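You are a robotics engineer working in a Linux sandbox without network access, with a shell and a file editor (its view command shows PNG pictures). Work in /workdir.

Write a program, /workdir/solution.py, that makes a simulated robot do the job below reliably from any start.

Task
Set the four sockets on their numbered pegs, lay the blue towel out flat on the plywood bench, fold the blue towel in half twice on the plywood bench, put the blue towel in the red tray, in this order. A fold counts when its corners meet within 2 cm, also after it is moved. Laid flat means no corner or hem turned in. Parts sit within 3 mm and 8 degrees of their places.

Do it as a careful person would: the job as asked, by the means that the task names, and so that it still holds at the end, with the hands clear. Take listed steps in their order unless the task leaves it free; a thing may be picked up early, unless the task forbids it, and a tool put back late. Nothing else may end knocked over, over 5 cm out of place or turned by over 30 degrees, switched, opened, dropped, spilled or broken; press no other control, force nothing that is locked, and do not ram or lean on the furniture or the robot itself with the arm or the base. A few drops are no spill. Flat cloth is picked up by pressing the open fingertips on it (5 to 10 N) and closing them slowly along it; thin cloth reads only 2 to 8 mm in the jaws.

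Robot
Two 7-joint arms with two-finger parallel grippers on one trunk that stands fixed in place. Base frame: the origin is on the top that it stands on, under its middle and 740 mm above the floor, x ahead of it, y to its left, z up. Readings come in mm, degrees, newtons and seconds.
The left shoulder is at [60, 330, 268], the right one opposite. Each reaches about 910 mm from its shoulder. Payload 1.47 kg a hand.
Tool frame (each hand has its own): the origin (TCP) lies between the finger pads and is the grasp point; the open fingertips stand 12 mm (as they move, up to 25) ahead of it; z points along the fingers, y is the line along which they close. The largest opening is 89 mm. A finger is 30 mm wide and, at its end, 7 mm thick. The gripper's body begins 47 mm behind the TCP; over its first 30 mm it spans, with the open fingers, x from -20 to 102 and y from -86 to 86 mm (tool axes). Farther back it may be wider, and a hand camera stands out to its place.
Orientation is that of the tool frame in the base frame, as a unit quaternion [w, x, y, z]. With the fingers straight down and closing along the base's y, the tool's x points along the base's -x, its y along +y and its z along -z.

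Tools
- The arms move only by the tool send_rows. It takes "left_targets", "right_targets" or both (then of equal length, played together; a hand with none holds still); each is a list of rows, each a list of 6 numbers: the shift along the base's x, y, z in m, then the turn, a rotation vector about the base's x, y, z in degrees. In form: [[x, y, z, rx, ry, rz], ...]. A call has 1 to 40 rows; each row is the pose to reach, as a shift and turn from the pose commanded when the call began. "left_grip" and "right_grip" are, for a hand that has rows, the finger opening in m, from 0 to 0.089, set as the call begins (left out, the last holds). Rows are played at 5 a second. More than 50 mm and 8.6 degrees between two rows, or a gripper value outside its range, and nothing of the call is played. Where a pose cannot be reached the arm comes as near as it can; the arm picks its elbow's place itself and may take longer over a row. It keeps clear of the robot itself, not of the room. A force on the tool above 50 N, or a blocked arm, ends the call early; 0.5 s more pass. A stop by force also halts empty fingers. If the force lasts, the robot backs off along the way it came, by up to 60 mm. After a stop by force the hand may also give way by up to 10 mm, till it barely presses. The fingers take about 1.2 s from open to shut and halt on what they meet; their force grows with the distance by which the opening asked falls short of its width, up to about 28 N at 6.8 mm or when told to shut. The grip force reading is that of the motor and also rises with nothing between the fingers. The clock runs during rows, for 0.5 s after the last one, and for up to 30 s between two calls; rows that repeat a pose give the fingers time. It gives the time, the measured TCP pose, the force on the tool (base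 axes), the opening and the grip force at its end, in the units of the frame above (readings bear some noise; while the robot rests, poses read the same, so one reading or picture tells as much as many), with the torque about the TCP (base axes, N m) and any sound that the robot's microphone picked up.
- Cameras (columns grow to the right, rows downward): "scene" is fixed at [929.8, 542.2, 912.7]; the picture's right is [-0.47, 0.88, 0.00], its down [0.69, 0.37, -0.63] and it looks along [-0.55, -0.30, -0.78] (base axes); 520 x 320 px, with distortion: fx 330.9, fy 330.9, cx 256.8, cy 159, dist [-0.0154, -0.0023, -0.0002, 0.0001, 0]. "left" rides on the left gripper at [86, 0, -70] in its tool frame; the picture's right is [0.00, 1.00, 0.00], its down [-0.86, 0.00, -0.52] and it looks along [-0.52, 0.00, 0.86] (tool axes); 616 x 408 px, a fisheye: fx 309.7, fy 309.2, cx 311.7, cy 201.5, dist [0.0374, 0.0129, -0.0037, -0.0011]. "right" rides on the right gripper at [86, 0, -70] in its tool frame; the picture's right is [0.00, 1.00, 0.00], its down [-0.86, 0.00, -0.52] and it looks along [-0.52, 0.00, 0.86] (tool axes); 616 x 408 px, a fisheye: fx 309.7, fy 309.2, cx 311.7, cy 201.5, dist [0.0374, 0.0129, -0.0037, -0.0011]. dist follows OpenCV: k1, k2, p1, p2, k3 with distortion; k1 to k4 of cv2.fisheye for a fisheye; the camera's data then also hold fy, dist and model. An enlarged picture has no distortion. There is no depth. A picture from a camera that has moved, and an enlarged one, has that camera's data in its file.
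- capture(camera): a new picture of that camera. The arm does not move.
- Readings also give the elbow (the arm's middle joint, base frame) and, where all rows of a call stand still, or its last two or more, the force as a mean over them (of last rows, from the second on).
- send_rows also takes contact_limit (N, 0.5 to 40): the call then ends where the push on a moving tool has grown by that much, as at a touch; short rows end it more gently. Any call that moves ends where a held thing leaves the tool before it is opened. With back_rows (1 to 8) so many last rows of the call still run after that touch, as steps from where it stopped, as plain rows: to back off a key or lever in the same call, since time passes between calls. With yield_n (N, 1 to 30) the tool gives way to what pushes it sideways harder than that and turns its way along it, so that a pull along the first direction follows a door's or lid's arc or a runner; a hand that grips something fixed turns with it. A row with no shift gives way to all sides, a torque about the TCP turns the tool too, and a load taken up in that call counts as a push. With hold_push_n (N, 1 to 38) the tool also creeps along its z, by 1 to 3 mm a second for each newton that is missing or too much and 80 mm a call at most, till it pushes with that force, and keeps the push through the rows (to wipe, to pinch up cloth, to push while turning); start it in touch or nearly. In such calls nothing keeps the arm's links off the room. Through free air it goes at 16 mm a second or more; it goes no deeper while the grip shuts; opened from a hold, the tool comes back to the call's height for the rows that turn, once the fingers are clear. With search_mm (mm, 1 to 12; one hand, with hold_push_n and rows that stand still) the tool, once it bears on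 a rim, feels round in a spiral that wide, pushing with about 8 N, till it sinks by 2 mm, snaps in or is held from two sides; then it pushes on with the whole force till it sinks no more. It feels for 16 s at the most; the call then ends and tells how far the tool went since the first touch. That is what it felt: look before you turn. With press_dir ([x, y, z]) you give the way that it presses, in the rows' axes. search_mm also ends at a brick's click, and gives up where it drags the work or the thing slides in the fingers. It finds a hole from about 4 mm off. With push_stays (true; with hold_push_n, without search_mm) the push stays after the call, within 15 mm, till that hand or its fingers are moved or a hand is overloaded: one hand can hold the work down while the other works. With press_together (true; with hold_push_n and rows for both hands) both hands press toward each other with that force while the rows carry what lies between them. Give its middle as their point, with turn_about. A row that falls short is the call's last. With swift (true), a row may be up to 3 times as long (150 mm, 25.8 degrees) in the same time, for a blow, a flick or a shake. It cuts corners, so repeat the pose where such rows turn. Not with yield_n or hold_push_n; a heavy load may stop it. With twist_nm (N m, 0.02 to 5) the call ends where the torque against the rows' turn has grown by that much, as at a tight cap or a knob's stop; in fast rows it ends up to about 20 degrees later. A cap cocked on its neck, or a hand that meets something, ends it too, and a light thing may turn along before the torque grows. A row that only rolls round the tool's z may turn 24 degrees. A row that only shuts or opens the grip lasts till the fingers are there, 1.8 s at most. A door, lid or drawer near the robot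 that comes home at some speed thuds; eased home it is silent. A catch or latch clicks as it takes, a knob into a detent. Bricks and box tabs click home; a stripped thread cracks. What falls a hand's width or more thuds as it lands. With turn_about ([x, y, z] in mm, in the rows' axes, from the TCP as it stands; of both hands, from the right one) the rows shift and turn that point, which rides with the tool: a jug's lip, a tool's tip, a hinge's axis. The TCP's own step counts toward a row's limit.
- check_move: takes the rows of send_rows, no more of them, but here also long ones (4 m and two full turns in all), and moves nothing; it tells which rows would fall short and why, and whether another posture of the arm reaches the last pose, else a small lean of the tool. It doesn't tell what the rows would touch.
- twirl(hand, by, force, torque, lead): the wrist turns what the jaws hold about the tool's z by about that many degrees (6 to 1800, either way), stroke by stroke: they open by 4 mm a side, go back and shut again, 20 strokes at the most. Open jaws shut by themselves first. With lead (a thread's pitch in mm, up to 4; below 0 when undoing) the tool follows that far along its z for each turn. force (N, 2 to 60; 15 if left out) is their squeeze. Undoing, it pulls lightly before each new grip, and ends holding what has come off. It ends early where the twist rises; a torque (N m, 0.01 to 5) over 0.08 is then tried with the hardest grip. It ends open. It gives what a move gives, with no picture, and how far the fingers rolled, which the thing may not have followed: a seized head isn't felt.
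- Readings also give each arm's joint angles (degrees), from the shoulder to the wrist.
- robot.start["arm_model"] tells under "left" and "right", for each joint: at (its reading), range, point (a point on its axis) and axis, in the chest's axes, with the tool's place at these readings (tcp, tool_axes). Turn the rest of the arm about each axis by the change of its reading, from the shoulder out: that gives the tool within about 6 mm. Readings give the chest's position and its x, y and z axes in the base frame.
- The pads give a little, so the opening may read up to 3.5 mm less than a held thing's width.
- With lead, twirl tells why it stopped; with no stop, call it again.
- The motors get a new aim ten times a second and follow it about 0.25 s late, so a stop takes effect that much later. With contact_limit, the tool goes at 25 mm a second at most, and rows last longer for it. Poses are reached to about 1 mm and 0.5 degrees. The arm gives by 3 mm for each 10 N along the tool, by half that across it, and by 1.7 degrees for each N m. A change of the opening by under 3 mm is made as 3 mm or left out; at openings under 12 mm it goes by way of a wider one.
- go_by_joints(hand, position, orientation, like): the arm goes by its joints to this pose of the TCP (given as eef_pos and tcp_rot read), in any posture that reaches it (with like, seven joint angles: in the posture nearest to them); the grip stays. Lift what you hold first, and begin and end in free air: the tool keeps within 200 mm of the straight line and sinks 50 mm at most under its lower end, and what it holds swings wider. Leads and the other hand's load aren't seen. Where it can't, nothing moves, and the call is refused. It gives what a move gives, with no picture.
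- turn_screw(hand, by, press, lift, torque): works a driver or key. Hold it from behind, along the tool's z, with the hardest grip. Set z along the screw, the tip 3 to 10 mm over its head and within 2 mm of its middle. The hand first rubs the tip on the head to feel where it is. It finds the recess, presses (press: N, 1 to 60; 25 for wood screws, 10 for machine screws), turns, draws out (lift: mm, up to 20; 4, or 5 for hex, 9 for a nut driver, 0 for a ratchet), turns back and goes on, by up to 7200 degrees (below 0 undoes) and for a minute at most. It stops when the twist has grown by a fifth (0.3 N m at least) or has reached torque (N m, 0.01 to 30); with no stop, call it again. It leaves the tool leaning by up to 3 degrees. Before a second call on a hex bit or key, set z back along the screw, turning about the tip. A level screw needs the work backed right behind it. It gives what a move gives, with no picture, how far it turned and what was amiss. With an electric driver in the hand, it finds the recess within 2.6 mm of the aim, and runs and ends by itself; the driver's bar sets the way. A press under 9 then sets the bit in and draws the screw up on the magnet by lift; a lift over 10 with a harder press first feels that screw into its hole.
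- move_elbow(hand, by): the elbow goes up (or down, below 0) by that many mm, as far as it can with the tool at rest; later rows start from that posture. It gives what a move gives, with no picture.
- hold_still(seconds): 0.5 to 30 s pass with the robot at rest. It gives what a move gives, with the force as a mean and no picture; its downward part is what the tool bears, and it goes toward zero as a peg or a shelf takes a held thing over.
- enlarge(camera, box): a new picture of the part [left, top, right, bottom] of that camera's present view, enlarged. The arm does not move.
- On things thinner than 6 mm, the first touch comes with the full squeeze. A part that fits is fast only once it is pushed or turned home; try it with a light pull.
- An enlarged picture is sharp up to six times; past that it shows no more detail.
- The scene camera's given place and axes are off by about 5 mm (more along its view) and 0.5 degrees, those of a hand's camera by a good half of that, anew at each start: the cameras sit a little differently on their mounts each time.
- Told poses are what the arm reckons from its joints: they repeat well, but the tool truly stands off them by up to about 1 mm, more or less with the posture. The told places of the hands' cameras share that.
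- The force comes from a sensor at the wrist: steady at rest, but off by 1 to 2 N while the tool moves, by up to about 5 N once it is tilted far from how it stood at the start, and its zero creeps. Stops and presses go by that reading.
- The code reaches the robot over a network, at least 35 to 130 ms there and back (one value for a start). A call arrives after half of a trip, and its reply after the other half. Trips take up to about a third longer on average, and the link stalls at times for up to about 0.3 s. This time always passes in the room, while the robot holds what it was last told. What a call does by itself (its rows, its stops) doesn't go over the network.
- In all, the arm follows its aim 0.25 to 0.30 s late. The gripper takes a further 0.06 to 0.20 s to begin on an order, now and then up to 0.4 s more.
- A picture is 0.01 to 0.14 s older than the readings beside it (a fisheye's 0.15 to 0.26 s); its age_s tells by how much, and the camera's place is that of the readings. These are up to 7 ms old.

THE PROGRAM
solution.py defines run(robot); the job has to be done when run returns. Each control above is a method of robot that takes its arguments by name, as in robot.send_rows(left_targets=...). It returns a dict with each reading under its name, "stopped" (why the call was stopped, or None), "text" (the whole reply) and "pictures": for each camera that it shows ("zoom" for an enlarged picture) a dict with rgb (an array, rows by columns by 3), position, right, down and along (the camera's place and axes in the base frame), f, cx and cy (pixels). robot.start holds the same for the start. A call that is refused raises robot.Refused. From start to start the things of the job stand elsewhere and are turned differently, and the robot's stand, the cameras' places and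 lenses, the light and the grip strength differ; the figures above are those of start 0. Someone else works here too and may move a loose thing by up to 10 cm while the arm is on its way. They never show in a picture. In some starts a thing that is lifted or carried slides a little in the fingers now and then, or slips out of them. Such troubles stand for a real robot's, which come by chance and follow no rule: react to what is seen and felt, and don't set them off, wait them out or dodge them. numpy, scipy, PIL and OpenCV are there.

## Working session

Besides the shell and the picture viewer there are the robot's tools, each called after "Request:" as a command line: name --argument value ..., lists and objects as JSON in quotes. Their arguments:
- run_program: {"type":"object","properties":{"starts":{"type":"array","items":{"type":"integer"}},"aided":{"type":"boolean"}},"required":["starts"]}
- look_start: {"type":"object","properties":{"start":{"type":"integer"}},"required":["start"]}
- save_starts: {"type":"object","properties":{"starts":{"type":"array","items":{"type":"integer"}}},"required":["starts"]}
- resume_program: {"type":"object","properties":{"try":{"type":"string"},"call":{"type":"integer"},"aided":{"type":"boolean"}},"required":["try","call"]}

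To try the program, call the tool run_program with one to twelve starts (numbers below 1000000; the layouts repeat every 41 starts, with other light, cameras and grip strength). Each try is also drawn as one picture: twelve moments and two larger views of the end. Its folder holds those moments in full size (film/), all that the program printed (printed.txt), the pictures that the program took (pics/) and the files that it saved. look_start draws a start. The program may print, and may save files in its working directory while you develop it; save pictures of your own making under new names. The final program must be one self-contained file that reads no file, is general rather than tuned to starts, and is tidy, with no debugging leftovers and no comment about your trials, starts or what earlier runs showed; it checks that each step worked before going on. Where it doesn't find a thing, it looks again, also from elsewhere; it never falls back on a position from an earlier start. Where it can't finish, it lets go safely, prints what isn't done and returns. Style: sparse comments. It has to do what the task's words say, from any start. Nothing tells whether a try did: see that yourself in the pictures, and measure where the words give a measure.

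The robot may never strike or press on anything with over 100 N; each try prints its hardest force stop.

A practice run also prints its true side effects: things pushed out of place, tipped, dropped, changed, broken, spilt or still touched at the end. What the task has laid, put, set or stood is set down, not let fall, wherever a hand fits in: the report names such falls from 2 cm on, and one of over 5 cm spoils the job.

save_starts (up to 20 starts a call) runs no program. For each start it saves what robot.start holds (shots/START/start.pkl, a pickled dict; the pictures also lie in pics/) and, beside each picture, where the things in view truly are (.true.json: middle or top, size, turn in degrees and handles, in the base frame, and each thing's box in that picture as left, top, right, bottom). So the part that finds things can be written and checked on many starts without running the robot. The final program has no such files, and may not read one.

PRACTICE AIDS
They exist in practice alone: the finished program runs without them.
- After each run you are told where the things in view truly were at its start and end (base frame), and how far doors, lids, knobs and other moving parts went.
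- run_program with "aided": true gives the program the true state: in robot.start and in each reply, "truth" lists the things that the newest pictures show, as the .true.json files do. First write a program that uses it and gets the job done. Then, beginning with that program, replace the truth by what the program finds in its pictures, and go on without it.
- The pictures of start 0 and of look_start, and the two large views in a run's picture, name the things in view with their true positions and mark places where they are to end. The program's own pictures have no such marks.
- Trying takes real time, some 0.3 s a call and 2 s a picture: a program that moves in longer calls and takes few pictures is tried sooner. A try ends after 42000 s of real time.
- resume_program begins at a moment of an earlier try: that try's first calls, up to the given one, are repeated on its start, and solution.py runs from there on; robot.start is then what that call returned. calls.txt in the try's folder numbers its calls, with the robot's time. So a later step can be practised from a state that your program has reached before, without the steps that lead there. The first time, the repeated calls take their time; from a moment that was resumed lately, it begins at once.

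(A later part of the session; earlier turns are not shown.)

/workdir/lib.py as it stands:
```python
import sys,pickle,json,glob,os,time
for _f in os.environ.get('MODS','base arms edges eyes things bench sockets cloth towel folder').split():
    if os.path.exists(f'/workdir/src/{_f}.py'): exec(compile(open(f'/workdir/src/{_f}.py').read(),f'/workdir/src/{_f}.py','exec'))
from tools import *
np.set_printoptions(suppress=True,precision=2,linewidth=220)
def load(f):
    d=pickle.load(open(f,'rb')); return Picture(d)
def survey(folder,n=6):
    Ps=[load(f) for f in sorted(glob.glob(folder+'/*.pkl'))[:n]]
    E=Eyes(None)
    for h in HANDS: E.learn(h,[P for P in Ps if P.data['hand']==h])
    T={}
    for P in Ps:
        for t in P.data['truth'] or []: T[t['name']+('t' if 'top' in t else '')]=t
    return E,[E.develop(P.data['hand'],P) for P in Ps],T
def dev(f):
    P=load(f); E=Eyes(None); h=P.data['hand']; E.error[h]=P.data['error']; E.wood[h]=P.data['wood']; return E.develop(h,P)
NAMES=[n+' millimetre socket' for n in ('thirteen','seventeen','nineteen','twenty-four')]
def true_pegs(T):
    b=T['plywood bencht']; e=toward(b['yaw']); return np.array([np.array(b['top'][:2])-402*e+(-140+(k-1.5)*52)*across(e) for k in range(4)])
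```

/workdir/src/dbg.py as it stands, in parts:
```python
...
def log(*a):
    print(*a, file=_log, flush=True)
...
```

```bash
cd /workdir && python3 tmp/dd.py 132; cat tmp/dd.py; for s in 119 126; do echo == $s; awk '/STEP smooth/{f=1} f{print} /turn_over T/{if(f)exit}' runs/132_start$s/log.txt | cut -c1-260; done
```

```text
132_start116  l 20 ang   40 | flat d  33  34 n   7   3 | hang d  11  12 n   0   0 | laid d   4   7 n  11   2 | bite d   8   6 n   5   2
132_start117  l 20 ang   38 | flat d -25 -27 n   1   1 | hang d  -6  -3 n   2  -2 | laid d   3  -4 n -20  -0 | bite d  -6  -4 n  -3  -0
132_start118  l 20 ang   40 | flat d  20  29 n   8   7 | hang d  -1   3 n   1   0 | laid d   1   3 n   5   2 | bite d  -2   2 n   3   2
132_start119  l 20 ang  140 | flat d  22  19 n  -1  -3 | hang d -10 -14 n   0  13 | laid d -13 -18 n  -0  24 | bite d -13 -18 n   1  24
132_start121  l 20 ang  141 | flat d   0   3 n  -2  -4 | hang d   4   2 n   1   2 | laid d  10   6 n   2   3 | bite d   8   6 n   4   3
132_start122  l 20 ang   40 | flat d  31  33 n   2  -5 | hang d   6   8 n   1   2 | laid d   3   6 n   5   3 | bite d   7   7 n  17   2
132_start124  l 20 ang  139 | flat d   5  -9 n  -2  -0 | hang d   4  -8 n   1  -2 | laid d  -6 -13 n  -7  -1 | bite d  -7 -12 n  -7  -1
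132_start126  l 20 ang  139 | flat d  19  17 n  -3   3 | hang d -11 -15 n   0  20 | laid d -10 -16 n   2  29 | bite d -11 -16 n   1  27
132_start128  l 20 ang  139 | flat d   5  -4 n   4   2 | hang d  -1  -6 n   0   0 | laid d -10 -10 n  -5   2 | bite d  -9  -9 n  -2   2
import sys,re,glob,numpy as np
np.set_printoptions(suppress=True,precision=0,linewidth=220)
def C(l): return np.array(eval(re.search(r'T (\[\[.*\]\])',l)[1]),float)
def U(v): return v/np.linalg.norm(v)
for d in sorted(sum((glob.glob(f'runs/{a}*') for a in sys.argv[1:]),[])):
    L=open(d+'/log.txt').read().split('\n'); B=None
    for i,l in enumerate(L):
        if 'STEP fold' in l: flat=C(next(x for x in L[i::-1] if ' T [[' in x))[:,:2]
        if 'take  -> {left' in l and 'right' in l:
            P=np.array([np.array(x.split(),float) for x in re.findall(r'\(\[(.*?)\]',l)]); T=P[:,:2]+24*np.sin(np.radians(P[:,4:]))-np.array([8*U(p[4:]) if abs(p[4:]).max()>1 else [0,0] for p in P])
        if 'lay  -> Over' in l:
            m=re.search(r'Over\((\w+) skew (-?\d+).*near \[(.*?)\] far \[(.*?)\]',l); near,far=(np.array(m[k].split(),float) for k in (3,4))
            out=U(near-far); s=np.sign(int(m[2])); n=s*np.array([-out[1],out[0]]); B=np.array([out,n]).T
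            hang=C(next(x for x in L[i::-1] if 'HANG T' in x))
        if B is not None and l.split()[:2]==['prerelease','T']:
            c=C(l); f=sorted(np.argsort(c[:,:2]@out)[:2],key=lambda i:c[i,2]); nU,nL,fL,fU=3-f[1],3-f[0],f[0],f[1]; pre=c[:,:2]@B
        if B is not None and l.split()[:2]==['bite','T']:
            b=C(l)[:,:2]@B; B=None
            o=U(T[0]-T[1])*(1 if m[1]=='left' else -1); u=np.array([-o[1],o[0]]); q=np.c_[(flat-T[0])@o,-abs((flat-T[0])@u)]; h=np.c_[hang[:,:2]@o,hang[:,2]]
            D=lambda q:'d %3.0f %3.0f n %3.0f %3.0f'%(q[nL,0]-q[nU,0],q[fL,0]-q[fU,0],q[nL,1]-q[nU,1],q[fL,1]-q[fU,1])
            print(d[5:].ljust(13),m[1][0],m[2],'ang %4.0f'%np.degrees(np.arctan2(o[1],o[0])),'| flat',D(q),'| hang',D(h),'| laid',D(pre),'| bite',D(b))
== 119
[480.8 #49] STEP smooth
    {'left': 36.0}  l t 484.6 [595.5 118.9 149.9] [-87.   0.   0.] F [ 0.3 -0.3 -0.2] w 35.5 0.0 q [ 10  25  14  97  -7  59 -61] ez 512.0
    {'right': 36.0}  r t 489.4 [197.4 -25.4 150.1] [94.  0.  0.] F [0.3 0.1 0. ] w 35.5 0.2 q [ 44 -22  22 151  10  50 -37] ez 558.0
   HALT stopped in row 2 (left hand): the force on the tool changed by as much as was asked; the commanded pose now lies on the row's line, as far along as th  {'contact_limit': 4} l t 493.1 [595.  119.1  26.5] [-88.  -0.   0.] F [ 0.3 -0.5  1.1] w 35.5 0.0 q 
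   HALT stopped in row 2 (right hand): the force on the tool changed by as much as was asked; the commanded pose now lies on the row's line, as far along as t  {'contact_limit': 4} r t 494.7 [198.6 -25.1  26. ] [94. -0. -0.] F [0.5 1.  1.7] w 35.5 0.7 q [ 40  
    {'left': 89.0}  l t 507.6 [349.4  91.3 399.8] [-45.  11. -11.] F [-0.1 -0.2  0. ] w 88.9 0.0 q [ 12 -34  18 122  15  75 -18] ez 539.1
[508.6 #50] LOOK Sheet(area 94.9 box 461x289 hid 0 ([ 358. -209.] a88 f2) ([655. 119.] a90 f4) ([434. 298.] a88 f5) ([140. -26.] a90 f4)) misfit [13, 86, 134] faults [0.5 0.5 0.4 0.4]
 T [[356, -212, 1], [655, 120, 7], [433, 303, 1], [133, -25, 1]] 0.94 7.0 01,23,03,12,02,13: [447, 445, 291, 288, 521, 542]
[508.6 #50] STEP fold
    {'left': 36.0}  l t 513.3 [316.  114.7 218.8] [100.   2.  -2.] F [ 0.  -0.5 -0.1] w 35.5 0.0 q [-20 -48  50 144  38  72 108] ez 491.1
    {'right': 36.0}  r t 520.9 [ 441.  -125.7  190.6] [108.   0.   0.] F [0.3 0.5 0. ] w 35.5 0.1 q [ 32  -5  -4 128   0  56 -80] ez 563.9
    {'left': 36.0}  l t 528.0 [301.8 122.7  39.4] [141.   0.   0.] F [ 0.1 -0.5 -0.2] w 35.5 0.0 q [-39 -44  88 154  65  50 136] ez 479.0
   HALT stopped in row 2 (left hand): the force on the tool changed by as much as was asked; the commanded pose now lies on the row's line, as far along as th  {'contact_limit': 4} l t 529.5 [302.4 122.5  26.4] [141.   0.   0.] F [ 0.3 -0.7  1.2] w 35.5 0.0 q 
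    {'right': 36.0}  r t 530.3 [485.4 -31.5  40.1] [141.   0.   0.] F [ 0.6  1.  -0.3] w 35.5 0.0 q [  36   25   -1  117    1   38 -106] ez 510.0
   HALT stopped in row 2 (right hand): the force on the tool changed by as much as was asked; the commanded pose now lies on the row's line, as far along as t  {'contact_limit': 4} r t 531.8 [485.5 -31.3  25.8] [141.  -0.   0.] F [0.7 0.5 0.8] w 35.5 0.1 q [  
    {'left': 36.0, 'right': 36.0} {'hold_push_n': 7, 'press_dir': [0, 0, -1]} l t 533.0 [302.8 122.4  26.2] [141.  -0.   0.] F [-1.1  0.3  5.7] w 35.9 0.3 q [-43 -43  93 154  67  48 134] ez 480.0
    {'left': 36.0, 'right': 36.0} {'hold_push_n': 7, 'press_dir': [0, 0, -1]} r t 533.0 [485.8 -31.1  25.5] [140.   0.   0.] F [-0.7 -0.4  7.2] w 35.9 0.5 q [  36   27   -1  117    1   36 -106] ez 505.0
    {'left': 6, 'right': 6} {'hold_push_n': 7, 'press_dir': [0, 0, -1]} l t 535.7 [303.2 122.2  26.7] [141.   0.  -0.] F [0.8 0.  5. ] w 5.9 0.8 q [-42 -43  93 154  67  48 134] ez 480.1
    {'left': 6, 'right': 6} {'hold_push_n': 7, 'press_dir': [0, 0, -1]} r t 535.7 [486.8 -30.1  25.7] [141.   0.   0.] F [0.6 0.4 7.4] w 2.3 10.6 q [  36   27    0  117    0   36 -106] ez 504.0
    {'left': 0, 'right': 0}  l t 537.1 [302.3 122.1  26.5] [141.   0.  -0.] F [ 0.4 -1.2  2.6] w 2.3 19.6 q [-42 -43  93 154  67  48 134] ez 480.1
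    {'left': 0, 'right': 0}  r t 537.1 [486.6 -30.6  25.8] [141.   0.   0.] F [1.1 1.1 4.4] w 2.3 19.9 q [  35   27    0  117    1   35 -106] ez 504.8
[537.1 #52 cpu0.6] take  -> {left: ([305.8 120.6  24.  140.5  -0.    0. ], Spot), right: ([487.9 -29.8  24.  140.5  -0.    0. ], Spot)}
   HALT stopped in row 1 (left hand): the force on the tool changed by as much as was asked; the commanded pose now lies on the row's line, as far along as th  {'contact_limit': 2.2} l t 541.8 [294.5 129.1 269.2] [140.   0.   0.] F [ 1.6 -1.6 -0.4] w 2.3 19.4 
   HALT stopped in row 1 (left hand): the force on the tool changed by as much as was asked; the commanded pose now lies on the row's line, as far along as th  {'contact_limit': 2.2} r t 541.8 [492.5 -37.7 267.5] [141.  -1.  -0.] F [-1.1  1.7 -0.8] w 2.3 20.3 
[541.8 #52 cpu0.0] tauten  -> 258.75
[541.8 #52 cpu0.1] hoist  -> None
s towel [[511, -58, 43], [509, -38, 30], [289, 145, 32], [295, 137, 32]] 0.06 257.0
   HANG T [[511, -58, 43], [509, -38, 30], [289, 145, 32], [295, 137, 32]] 0.06 257.0 01,23,03,12,02,13: [24, 10, 291, 286, 301, 276]
[553.1 #52 cpu0.8] lay  -> Over(left skew 20 edge [524. -42.] near [556. -74.] far [ 292. -198.])
s towel [[276, -192, 1], [302, -206, 8], [551, -63, -29], [539, -69, -29]] 0.5 19.0
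   prerelease T [[276, -192, 1], [302, -206, 8], [551, -63, -29], [539, -69, -29]] 0.5 19.0 01,23,03,12,02,13: [30, 13, 292, 290, 305, 276]
    {'right': 30}  r t 554.6 [218.5  -0.8  31.8] [26.  0.  0.] F [0.3 0.5 0.1] w 30.0 0.1 q [ 26   6  38 150  -8  26  44] ez 556.0
   pairs planned [555.9 -73.5] [ 291.9 -198.5]
    {'right': 89.0}  r t 559.9 [ 488.2 -141.1  260. ] [105.  -4.  15.] F [ 0.9 -0.4 -0.2] w 88.9 0.2 q [ 28  -2 -11 115  17  67 -94] ez 562.8
[560.9 #53 cpu0] peek
   PEEK T [[276, -192, 1], [302, -206, 8], [549, -61, -32], [538, -68, -31]] 0.5 20.0 01,23,03,12,02,13: [30, 13, 292, 289, 305, 276]
s towel [[276, -192, 1], [302, -206, 8], [549, -61, -32], [538, -68, -31]] 0.5 20.0
   find_pairs T [[276, -192, 1], [302, -206, 8], [549, -61, -32], [538, -68, -31]] 0.5 20.0 01,23,03,12,02,13: [30, 13, 292, 289, 305, 276]
   pairs found [556.7 -72.7] [ 295.9 -201.2]
   REL once near [[-2.0, 14.0], [-15.0, 12.0]] far [[-14.0, 17.0], [3.0, -7.0]]
    {'right': 88}  r t 566.6 [ 515.7 -117.2  180. ] [-32. -15.  36.] F [ 0.6 -1.6  0. ] w 88.9 0.0 q [ 23  16 -15 110  44  73  20] ez 535.0
     {'contact_limit': 6} r t 577.4 [522.7 -53.4  47.2] [-145.  -25.   52.] F [-0.2 -2.5  0.5] w 88.9 0.1 q [ 26  44 -19 100  69  82 115] ez 445.9
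    {'right': np.int64(66)}  r t 578.7 [529.2 -62.8  42.9] [-145.  -25.   52.] F [-0.1 -2.6  0.4] w 65.5 0.2 q [ 25  45 -19  98  68  83 114] ez 441.1
    {'right': np.int64(44)}  r t 580.1 [535.1 -70.3  36.1] [-145.  -25.   52.] F [-0.1 -2.6  0.3] w 43.7 0.1 q [ 24  46 -19  97  68  83 114] ez 434.0
    {'right': np.int64(22)}  r t 581.4 [539.9 -75.7  27.2] [-145.  -25.   52.] F [-0.2 -2.4  0.3] w 21.4 0.1 q [ 23  48 -19  95  68  84 114] ez 426.1
    {'right': np.int64(0)}  r t 582.8 [544.2 -80.7  18.4] [-145.  -25.   52.] F [-0.2 -2.5  0.7] w 2.7 20.3 q [ 22  50 -18  94  68  84 113] ez 419.1
s towel [[276, -192, 1], [303, -206, 8], [557, -67, 18], [545, -72, 14]] 0.51 20.0
   bite T [[276, -192, 1], [303, -206, 8], [557, -67, 18], [545, -72, 14]] 0.51 20.0 01,23,03,12,02,13: [31, 14, 295, 290, 308, 277]
    {'left': 30}  l t 591.2 [218.2  -2.9  36.6] [-154.    0.   -0.] F [ 0.1 -0.4 -0.3] w 30.0 0.1 q [-89  -4 154 150   5  26 -93] ez 556.9
s towel [[279, -196, 1], [306, -207, 8], [302, -190, 31], [308, -185, 29]] 0.27 31.0
   preslip T [[279, -196, 1], [306, -207, 8], [302, -190, 31], [308, -185, 29]] 0.27 31.0 01,23,03,12,02,13: [30, 8, 42, 29, 38, 30]
   REL (out,n) nearUp nearLow farLow farUp [[5, 2], [13, 3], [-18, 9], [0, -14]] MAX 42
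    {'right': 12}  r t 594.1 [ 317.1 -186.5   38.4] [ 15. -25.  52.] F [-0.3 -2.1  0.3] w 11.7 0.0 q [  8  17 -12 145  55  70 -64] ez 533.0
s towel [[279, -196, 1], [305, -208, 7], [299, -197, 5], [312, -190, 6]] 0.27 19.0
   turn_over T [[279, -196, 1], [305, -208, 7], [299, -197, 5], [312, -190, 6]] 0.27 19.0 01,23,03,12,02,13: [29, 15, 34, 13, 20, 19]
== 126
[480.2 #50] STEP smooth
    {'left': 36.0}  l t 483.8 [577.3 107.3 149.9] [-87.   0.   0.] F [ 0.5 -0.2 -0.9] w 35.7 0.0 q [ 11  23  14 101  -6  57 -59] ez 519.0
    {'right': 36.0}  r t 488.7 [179.2 -32.2 149.6] [92.  0.  0.] F [ 0.1 -0.3  0.2] w 35.7 0.0 q [ 51 -24  17 153   9  51 -32] ez 556.2
   HALT stopped in row 2 (left hand): the force on the tool changed by as much as was asked; the commanded pose now lies on the row's line, as far along as th  {'contact_limit': 4} l t 492.3 [577.7 107.   26.5] [-87.   0.   0.] F [ 0.3 -0.5  0.1] w 36.0 0.2 q 
   HALT stopped in row 2 (right hand): the force on the tool changed by as much as was asked; the commanded pose now lies on the row's line, as far along as t  {'contact_limit': 4} r t 494.0 [179.  -32.   26.1] [93. -0.  0.] F [ 0.2 -0.1  1.7] w 35.7 0.0 q [ 4
    {'left': 89.0}  l t 505.4 [332.4  82.1 399.3] [-45.  11. -11.] F [ 0.  -0.4 -1.2] w 88.7 0.1 q [ 14 -36  19 123  15  75 -16] ez 535.2
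[506.5 #51] LOOK Sheet(area 92.7 box 459x287 hid 0 ([643. 112.] a87 f8) ([427. 288.] a86 f5) ([134. -24.] a90 f4) ([ 342. -206.] a93 f3)) misfit [20, 87, 133] faults [1.1 1.1 0.8 0.9]
 T [[342, -208, 1], [642, 116, 1], [423, 296, 4], [125, -23, 1]] 0.93 8.0 01,23,03,12,02,13: [442, 437, 285, 283, 510, 535]
[506.5 #51] STEP fold
    {'left': 36.0}  l t 511.3 [306.  109.3 219.6] [100.   2.  -2.] F [ 0.6 -0.3 -0.6] w 35.7 0.1 q [-18 -49  50 144  38  73 108] ez 486.1
    {'right': 36.0}  r t 518.9 [ 434.3 -131.7  190.6] [108.   0.   0.] F [0.2 0.  0. ] w 35.7 0.1 q [ 39  -6 -11 130  -2  56 -79] ez 565.2
    {'left': 36.0}  l t 524.9 [294.4 122.8  40.5] [140.   0.   0.] F [ 0.1 -0.1 -0.9] w 35.7 0.0 q [-37 -46  87 155  66  52 135] ez 473.1
   HALT stopped in row 2 (left hand): the force on the tool changed by as much as was asked; the commanded pose now lies on the row's line, as far along as th  {'contact_limit': 4} l t 526.5 [294.3 122.5  26.2] [140.   0.   0.] F [ 0.4 -0.3  1. ] w 36.0 0.4 q 
    {'right': 36.0}  r t 527.3 [475.6 -35.9  40.6] [140.   0.   0.] F [-0.2 -0.4  0.2] w 35.7 0.1 q [  42   24   -7  119    5   37 -107] ez 515.0
   HALT stopped in row 2 (right hand): the force on the tool changed by as much as was asked; the commanded pose now lies on the row's line, as far along as t  {'contact_limit': 4} r t 528.9 [476.  -35.8  26.1] [140.   0.  -0.] F [0.2 0.  0.9] w 35.7 0.3 q [  
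    {'left': 36.0, 'right': 36.0} {'hold_push_n': 7, 'press_dir': [0, 0, -1]} l t 530.1 [295.1 122.4  25.8] [140.   0.   0.] F [-2.1  0.7  8.9] w 36.4 0.6 q [-40 -45  92 155  68  50 134] ez 474.0
    {'left': 36.0, 'right': 36.0} {'hold_push_n': 7, 'press_dir': [0, 0, -1]} r t 530.1 [476.5 -35.4  25.7] [140.   0.  -0.] F [-1.2 -0.9  7.2] w 35.7 0.6 q [  42   26   -7  119    5   35 -107] ez 509.1
    {'left': 6, 'right': 6} {'hold_push_n': 7, 'press_dir': [0, 0, -1]} l t 532.7 [295.5 121.9  26.3] [140.   0.  -0.] F [0.3 0.4 8.6] w 5.4 2.0 q [-40 -45  92 155  69  49 134] ez 473.9
    {'left': 6, 'right': 6} {'hold_push_n': 7, 'press_dir': [0, 0, -1]} r t 532.7 [476.9 -35.4  26.1] [139.   0.   0.] F [0.1 0.  6.8] w 5.1 0.0 q [  42   26   -6  120    5   34 -108] ez 509.1
    {'left': 0, 'right': 0}  l t 534.0 [294.6 122.   26.3] [140.   0.  -0.] F [ 0.4 -1.5  1.7] w 2.4 23.5 q [-40 -45  92 155  68  50 134] ez 473.0
    {'left': 0, 'right': 0}  r t 534.0 [476.5 -35.8  26.1] [139.   0.   0.] F [0.7 0.2 3.3] w 2.4 24.0 q [  42   26   -6  120    5   35 -108] ez 509.1
[534.0 #53 cpu0.5] take  -> {left: ([298.9 117.3  24.  139.7  -0.    0. ], Spot), right: ([479.  -37.   24.  139.7  -0.    0. ], Spot)}
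   HALT stopped in row 1 (right hand): the force on the tool changed by as much as was asked; the commanded pose now lies on the row's line, as far along as t  {'contact_limit': 2.2} l t 539.6 [285.3 130.  269.1] [140.  -0.   0.] F [ 2.1 -1.8 -0.9] w 2.4 24.2 
   HALT stopped in row 1 (right hand): the force on the tool changed by as much as was asked; the commanded pose now lies on the row's line, as far along as t  {'contact_limit': 2.2} r t 539.6 [484.  -41.6 267.4] [140.  -0.  -0.] F [-1.4  1.2 -0.2] w 2.4 23.7 
[539.6 #53 cpu0.0] tauten  -> 262.65
[539.6 #53 cpu0.1] hoist  -> None
s towel [[496, -51, 42], [481, -45, 22], [275, 147, 32], [279, 134, 32]] 0.04 256.0
   HANG T [[496, -51, 42], [481, -45, 22], [275, 147, 32], [279, 134, 32]] 0.04 256.0 01,23,03,12,02,13: [26, 14, 285, 282, 297, 270]
[551.4 #53 cpu0.6] lay  -> Over(left skew 20 edge [568.  -2.] near [599. -33.] far [ 335. -157.])
s towel [[321, -146, 1], [348, -165, 1], [590, -18, -35], [580, -20, -35]] 0.49 20.0
   prerelease T [[321, -146, 1], [348, -165, 1], [590, -18, -35], [580, -20, -35]] 0.49 20.0 01,23,03,12,02,13: [33, 10, 290, 285, 300, 276]
    {'right': 30}  r t 552.7 [260.6  39.6  32.2] [25.  0.  0.] F [0.2 0.  0. ] w 30.3 0.1 q [ 39  13  22 139 -10  29  43] ez 542.0
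   pairs planned [599.4 -33.4] [ 334.7 -156.8]
    {'right': 89.0}  r t 557.1 [ 531.2 -101.3  260.5] [105.  -4.  15.] F [0.1 0.2 0. ] w 88.7 0.1 q [ 24   8  -5 103  18  69 -92] ez 551.1
[558.2 #54 cpu0] peek
   PEEK T [[322, -145, 1], [348, -163, 1], [590, -16, -36], [580, -19, -35]] 0.5 19.0 01,23,03,12,02,13: [32, 10, 289, 286, 300, 275]
s towel [[322, -145, 1], [348, -163, 1], [590, -16, -36], [580, -19, -35]] 0.5 19.0
   find_pairs T [[322, -145, 1], [348, -163, 1], [590, -16, -36], [580, -19, -35]] 0.5 19.0 01,23,03,12,02,13: [32, 10, 289, 286, 300, 275]
   pairs found [600.2 -32.6] [ 338.2 -157.7]
   REL once near [[-2.0, 19.0], [-13.0, 21.0]] far [[-9.0, 18.0], [7.0, -9.0]]
    {'right': 88}  r t 563.1 [559.5 -78.2 179.7] [-32. -15.  36.] F [ 0.7  0.8 -0.3] w 88.7 0.0 q [ 26  26 -16  97  47  76  23] ez 510.0
     {'contact_limit': 6} r t 573.9 [566.6 -14.5  47.7] [-145.  -25.   53.] F [ 0.9  1.3 -0.3] w 88.7 0.0 q [ 26  51 -17  86  70  82 122] ez 413.9
    {'right': np.int64(66)}  r t 575.2 [572.5 -23.4  43.1] [-145.  -25.   53.] F [ 0.9  1.3 -0.3] w 66.0 0.1 q [ 25  52 -17  84  70  83 121] ez 408.0
    {'right': np.int64(44)}  r t 576.6 [578.5 -31.   35.9] [-145.  -25.   53.] F [ 1.   1.1 -0.2] w 43.9 0.0 q [ 24  54 -17  83  70  84 121] ez 400.0
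    {'right': np.int64(22)}  r t 577.9 [583.2 -36.9  27.6] [-145.  -25.   53.] F [1.  1.1 0. ] w 22.1 0.0 q [ 23  56 -17  81  70  84 121] ez 392.2
    {'right': np.int64(0)}  r t 579.3 [588.  -41.9  18.6] [-145.  -25.   53.] F [ 0.9  1.2 -0.2] w 2.4 23.8 q [ 22  57 -17  79  70  84 120] ez 384.1
s towel [[322, -145, 1], [348, -163, 1], [598, -20, 13], [588, -24, 10]] 0.51 19.0
   bite T [[322, -145, 1], [348, -163, 1], [598, -20, 13], [588, -24, 10]] 0.51 19.0 01,23,03,12,02,13: [32, 11, 292, 288, 303, 277]
    {'left': 30}  l t 587.5 [261.5  40.7  35.7] [-154.    0.   -0.] F [ 0.2 -1.2 -0.9] w 30.3 0.0 q [-102   -2  157  153    2   25 -100] ez 560.0
s towel [[323, -147, 1], [351, -160, 1], [340, -142, 26], [346, -137, 24]] 0.27 26.0
   preslip T [[323, -147, 1], [351, -160, 1], [340, -142, 26], [346, -137, 24]] 0.27 26.0 01,23,03,12,02,13: [31, 8, 34, 33, 31, 33]
   REL (out,n) nearUp nearLow farLow farUp [[2, 4], [10, 5], [-15, 8], [3, -17]] MAX 34
    {'right': 12}  r t 591.2 [ 360.5 -146.    38.7] [ 15. -25.  53.] F [ 1.   1.1 -0.3] w 12.2 0.1 q [ 12  22 -10 137  60  71 -60] ez 521.1
s towel [[323, -147, 1], [351, -160, 1], [340, -149, 8], [354, -144, 8]] 0.27 25.0
   turn_over T [[323, -147, 1], [351, -160, 1], [340, -149, 8], [354, -144, 8]] 0.27 25.0 01,23,03,12,02,13: [31, 15, 32, 17, 18, 18]
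```

```bash
cd /workdir && python3 tmp/dd.py 11 12 13 2>&1 | tail -70; H=300 K=1 python3 looks.py 4 132_119:49,50 132_126:50,51 132_116:44,45 132_122:46,47
```

```text
Traceback (most recent call last):
  File "/workdir/tmp/dd.py", line 21, in <module>
    print(d[5:].ljust(13),m[1][0],m[2],'ang %4.0f'%np.degrees(np.arctan2(o[1],o[0])),'| flat',D(q),'| hang',D(h),'| laid',D(pre),'| bite',D(b))
                                                                                              ~^^^
  File "/workdir/tmp/dd.py", line 20, in <lambda>
    D=lambda q:'d %3.0f %3.0f n %3.0f %3.0f'%(q[nL,0]-q[nU,0],q[fL,0]-q[fU,0],q[nL,1]-q[nU,1],q[fL,1]-q[fU,1])
                                                ^^
NameError: name 'nL' is not defined. Did you mean: 'np'?
```

View /workdir/tmp/m.png

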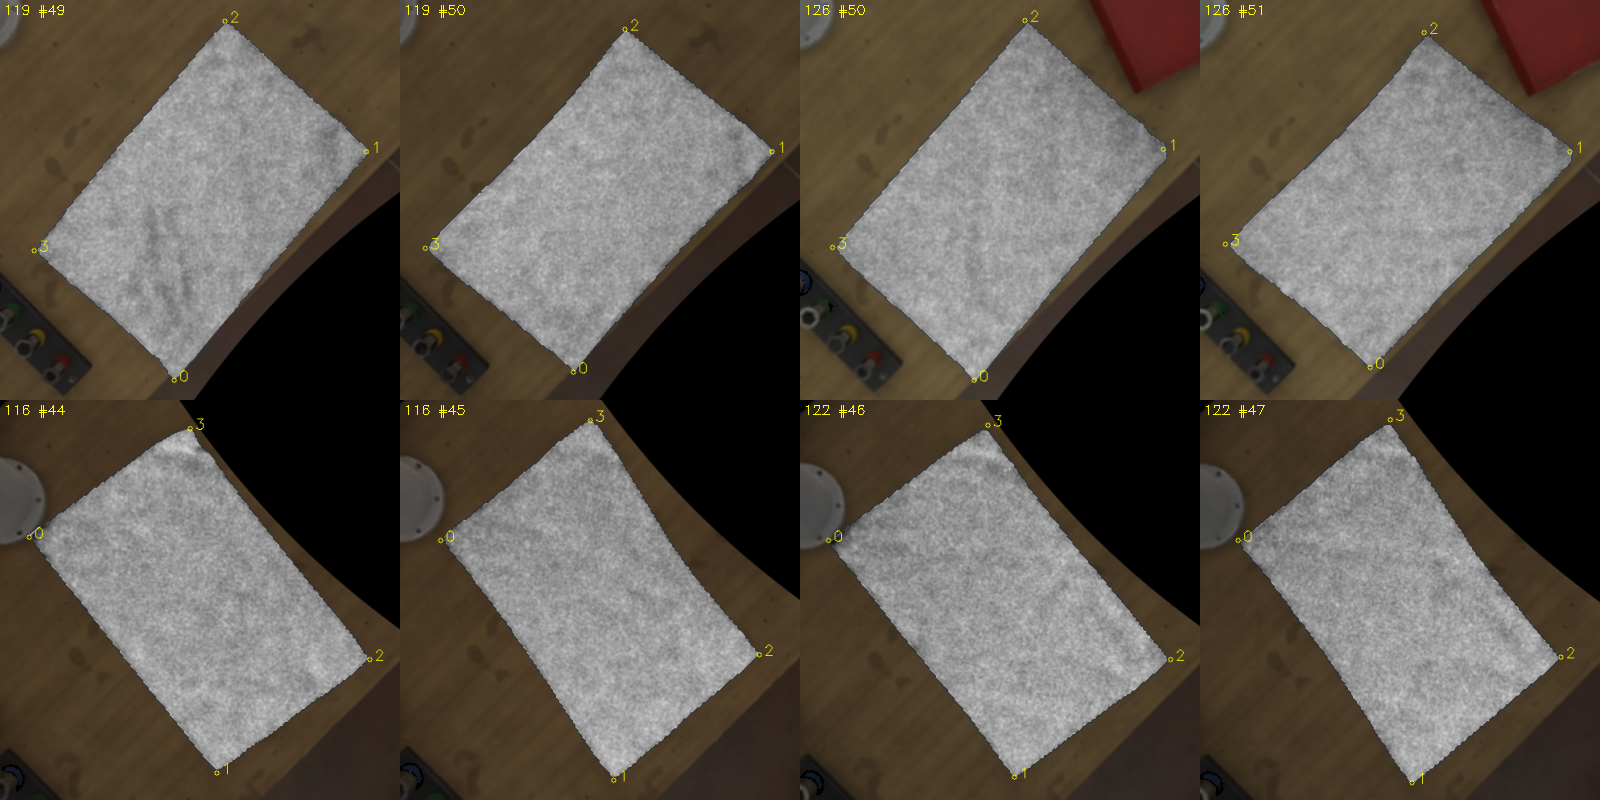

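```bash
cd /workdir && cat > tmp/crease.py <<'E'
import sys,re,glob,numpy as np
np.set_printoptions(suppress=True,precision=0,linewidth=220)
def C(l): return np.array(eval(re.search(r'T (\[\[.*\]\])',l)[1]),float)
def U(v): return v/np.linalg.norm(v)
rows=[]
for d in sorted(glob.glob('runs/1[0-9][0-9]_*')):
    try: L=open(d+'/log.txt').read().split('\n')
    except: continue
    st=None
    for i,l in enumerate(L):
        if 'STEP fold' in l:
            fl=[x for x in L[i::-1] if ' T [[' in x]
            if not fl: continue
            flat=C(fl[0]); st={}; sm='STEP smooth' in ''.join(L[max(0,i-12):i]); f6={}
        if st is not None and "{'left': 0, 'right': 0}" in l:
            m=re.search(r'\}\s+([lr]) t \S+ \[(.*?)\] \[(.*?)\] F \[(.*?)\] w (\S+)',l); p=np.array(m[2].split(),float); a=np.array(m[3].split(),float)
            st[m[1]]=(p[:2]+24*np.sin(np.radians(a[1:])),a,float(m[5]))
        if st is not None and "{'left': 6, 'right': 6}" in l:
            m=re.search(r'\}\s+([lr]) t \S+ \[(.*?)\] \[(.*?)\] F \[(.*?)\] w (\S+)',l); f6[m[1]]=(np.array(m[4].split(),float),float(m[5]))
        if st and 'HANG T' in l:
            H=C(l)
            for h,(p,a,w) in st.items():
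                i0,i1=min(((0,1),(2,3)),key=lambda e:np.linalg.norm(flat[list(e),:2].mean(0)-p))
                u=U(flat[i1,:2]-flat[i0,:2]); mid=flat[[i0,i1],:2].mean(0); inw=U(flat[:,:2].mean(0)-mid)
                s,t=np.linalg.solve(np.array([u,inw]).T,p-mid)
                ty=np.array([np.cos(np.radians(a[0]+90)),np.sin(np.radians(a[0]+90))]); sg=np.sign(ty@u)
                rows.append((d[5:],h,s*sg,t,(H[i1,2]-H[i0,2])*sg,np.linalg.norm(flat[i1]-flat[i0]),a,w,sm,p,f6.get(h)))
            st=None
for r in sorted(rows,key=lambda r:r[2]): print(r[0].ljust(13),r[1],'off %5.1f in %4.1f  hang %4.0f  len %3.0f'%r[2:6],r[6],r[7],'SM' if r[8] else '  ',r[9],r[10][1] if r[10] else '')
E
python3 tmp/crease.py | awk 'NR<=28 || /hang +-?[1-9][0-9] /|| /hang +-?[6-9] /' ; python3 tmp/crease.py | wc -l;  python3 tmp/crease.py | tail -22
```

```text
123_start71   l off -10.2 in 22.0  hang  -35  len 443 [-2.  0. -0.] 2.4    [198.  -9.] 5.9
107_start1    l off  -7.6 in 19.8  hang  -20  len 453 [-37.   0.   0.] 2.1    [483. -24.] 5.5
123_start70   r off  -7.5 in -1.1  hang   -3  len 440 [-25. -21.  10.] 2.3    [197. 159.] 4.8
123_start55   l off  -6.7 in 12.0  hang   -4  len 441 [144. -10.   7.] 2.4    [269. 123.] 5.2
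107_start21   l off  -6.4 in 15.6  hang   -0  len 449 [ 3.  0. -0.] 2.4    [444.  22.] 5.5
119_start3    r off  -5.5 in 11.6  hang   -8  len 442 [36. -0. -0.] 2.2    [258.  52.] 5.5
119_start9    l off  -5.4 in 15.2  hang   -3  len 452 [36.  0.  0.] 2.3    [456. 291.] 5.5
107_start13   l off  -5.0 in 24.4  hang   -6  len 445 [-1.  0. -0.] 2.3    [238.  12.] 5.1
123_start46   l off  -4.8 in 10.5  hang   -5  len 441 [144.  -9.   7.] 2.5    [271. 125.] 5.1
126_start98   r off  -3.4 in 22.2  hang    0  len 449 [143.   0.   0.] 2.4 SM [474. -39.] 4.8
126_start107  r off  -3.3 in 20.0  hang   -2  len 454 [129.   0.   0.] 2.4 SM [434.   3.] 4.5
119_start12   l off  -3.0 in 19.3  hang    2  len 448 [38.  0.  0.] 2.3    [463. 254.] 5.2
126_start97   r off  -2.7 in 20.5  hang    1  len 452 [143.   0.   0.] 2.4 SM [480. -37.] 4.8
119_start26   l off  -2.5 in 20.9  hang   -2  len 451 [130.   0.  -0.] 2.4    [267. 196.] 4.1
119_start13   r off  -2.5 in 21.5  hang   -2  len 452 [ 2. -0. -0.] 2.3    [186.  12.] 4.3
106_start3    l off  -2.4 in 24.0  hang   -4  len 446 [-37.   0.  -0.] 1.9    [459. -43.] 5.2
126_start114  r off  -2.3 in 20.7  hang    2  len 449 [137.   0.   0.] 2.5    [497. -29.] 5.8
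119_start13   l off  -2.3 in 17.5  hang   -2  len 448 [ 3.  0. -0.] 2.3    [439.  23.] 5.9
123_start51   r off  -2.2 in 19.6  hang    1  len 452 [40.  0.  0.] 2.4    [260.  65.] 4.3
132_start128  l off  -2.1 in 14.2  hang   -0  len 451 [139.   0.  -0.] 2.4    [254. 178.] 3.6
132_start126  l off  -2.1 in 25.0  hang    0  len 437 [140.   0.  -0.] 2.4 SM [295. 122.] 5.4
131_start46   l off  -2.0 in 20.6  hang   -4  len 439 [141.  -9.   7.] 2.5    [282. 119.] 5.1
126_start110  r off  -1.9 in 24.6  hang    2  len 455 [39.  0.  0.] 2.3 SM [243.  71.] 5.2
119_start21   l off  -1.9 in 16.4  hang   -1  len 455 [1. 0. 0.] 2.4    [475.   0.] 5.3
126_start98   l off  -1.8 in  4.4  hang  -11  len 440 [143.  -9.   7.] 2.4 SM [265. 116.] 5.1
119_start12   r off  -1.6 in 18.7  hang   -2  len 452 [39.  0.  1.] 2.3    [265.  97.] 5.9
107_start2    r off  -1.6 in 24.0  hang   -4  len 441 [14.  0.  0.] 2.5    [506. -99.] 4.8
126_start114  l off  -1.6 in 26.7  hang    3  len 450 [137.  18. -17.] 2.5    [318. 135.] 5.8
132_start119  r off   0.2 in 24.4  hang   13  len 447 [141.   0.   0.] 2.3 SM [487. -31.] 2.3
132_start126  r off   2.1 in 18.3  hang   20  len 442 [139.   0.   0.] 2.4 SM [476. -36.] 5.1
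119_start9    r off   3.6 in 16.9  hang  -13  len 432 [37.  0.  0.] 2.3    [255. 137.] 5.5
107_start21   r off   4.3 in 20.6  hang    8  len 443 [ 3.  0. -0.] 2.4    [193.   8.] 4.8
123_start52   r off   6.4 in 28.5  hang   33  len 443 [142.   0.  -0.] 2.5    [468. -12.] 4.8
105_start7    l off   6.7 in 21.3  hang   23  len 454 [36.  0. -0.] 5.1    [439. 238.] 5.1
123_start80   r off   7.2 in 25.3  hang   32  len 449 [141.   0.   0.] 2.5    [489. -24.] 5.9
119_start26   r off   7.7 in 21.1  hang   14  len 438 [130.   1.   0.] 2.4    [429.   4.] 5.7
114
123_start51   l off   2.3 in 22.1  hang    4  len 450 [40.  1. -0.] 2.4    [452. 225.] 5.2
119_start12   l off   2.4 in 18.6  hang    2  len 448 [38.  1. -0.] 2.0    [434. 234.] 7.6
119_start17   l off   2.4 in 14.0  hang    1  len 450 [ 3.  0. -0.] 2.5    [443.  38.] 5.9
119_start6    l off   2.5 in 19.1  hang   -1  len 449 [-2.  0. -0.] 2.4    [183. -16.] 5.3
102_start7    r off   2.5 in 17.5  hang   -2  len 454 [34. -0.  0.] 2.5    [232.  92.] 5.5
119_start21   r off   2.9 in 22.1  hang    1  len 440 [ 1. -0. -0.] 2.4    [224.   0.] 5.5
132_start116  l off   2.9 in 27.4  hang    0  len 434 [40.  0.  0.] 2.3 SM [447. 262.] 6.3
126_start115  l off   3.2 in 20.3  hang   -1  len 454 [140.   0.  -0.] 2.3 SM [256. 204.] 4.9
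123_start71   r off   3.3 in 13.8  hang   -1  len 448 [-1.  0.  0.] 2.4    [445. -15.] 5.3
107_start1    r off   3.4 in 18.4  hang    1  len 447 [-36.   0.   0.] 2.5    [280. 126.] 4.8
119_start9    r off   3.6 in 16.9  hang  -13  len 432 [37.  0.  0.] 2.3    [255. 137.] 5.5
107_start21   r off   4.3 in 20.6  hang    8  len 443 [ 3.  0. -0.] 2.4    [193.   8.] 4.8
119_start17   r off   4.8 in 18.6  hang    5  len 452 [3. 0. 0.] 2.5    [189.  23.] 4.8
119_start20   l off   4.9 in 17.2  hang    1  len 449 [38.  0.  0.] 0.9    [433. 232.] 5.1
106_start3    r off   5.6 in 24.6  hang    0  len 446 [-37.  10.  -7.] 2.2    [264. 100.] 3.7
123_start45   r off   5.8 in 18.9  hang    5  len 449 [140.  18. -15.] 5.4    [488. -22.] 6.1
123_start52   r off   6.4 in 28.5  hang   33  len 443 [142.   0.  -0.] 2.5    [468. -12.] 4.8
105_start7    l off   6.7 in 21.3  hang   23  len 454 [36.  0. -0.] 5.1    [439. 238.] 5.1
107_start13   r off   6.7 in 19.2  hang    2  len 451 [-1.  0.  0.] 2.3    [483.   9.] 6.2
123_start80   r off   7.2 in 25.3  hang   32  len 449 [141.   0.   0.] 2.5    [489. -24.] 5.9
123_start70   l off   7.4 in 17.2  hang    2  len 453 [-26.   1.  -0.] 1.7    [433.  52.] 5.7
119_start26   r off   7.7 in 21.1  hang   14  len 438 [130.   1.   0.] 2.4    [429.   4.] 5.7
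```

```bash
cd /workdir && python3 - <<'E'
import re,glob
out=[]
for d in sorted(glob.glob('runs/132_*')):
    L=open(d+'/log.txt').read().split('\n')
    for i,l in enumerate(L):
        if 'STEP take_peak' in l:
            n=int(re.search(r'#(\d+)',l)[1])+1
            nxt=next((x for x in L[i+1:] if 'STEP' in x),'')
            if 'catch' in nxt: out.append(d[5:].replace('start','')+':%d'%n)
print(' '.join(out))
open('tmp/args','w').write(' '.join(out))
E
H=300 python3 looks.py 4 $(cat tmp/args)
```

```text
132_118:48 132_118:52 132_118:59 132_118:63 132_118:70 132_119:38 132_119:62 132_119:74 132_121:44 132_123:40 132_123:44 132_126:37 132_127:36 132_127:43 132_127:47 132_127:64
```

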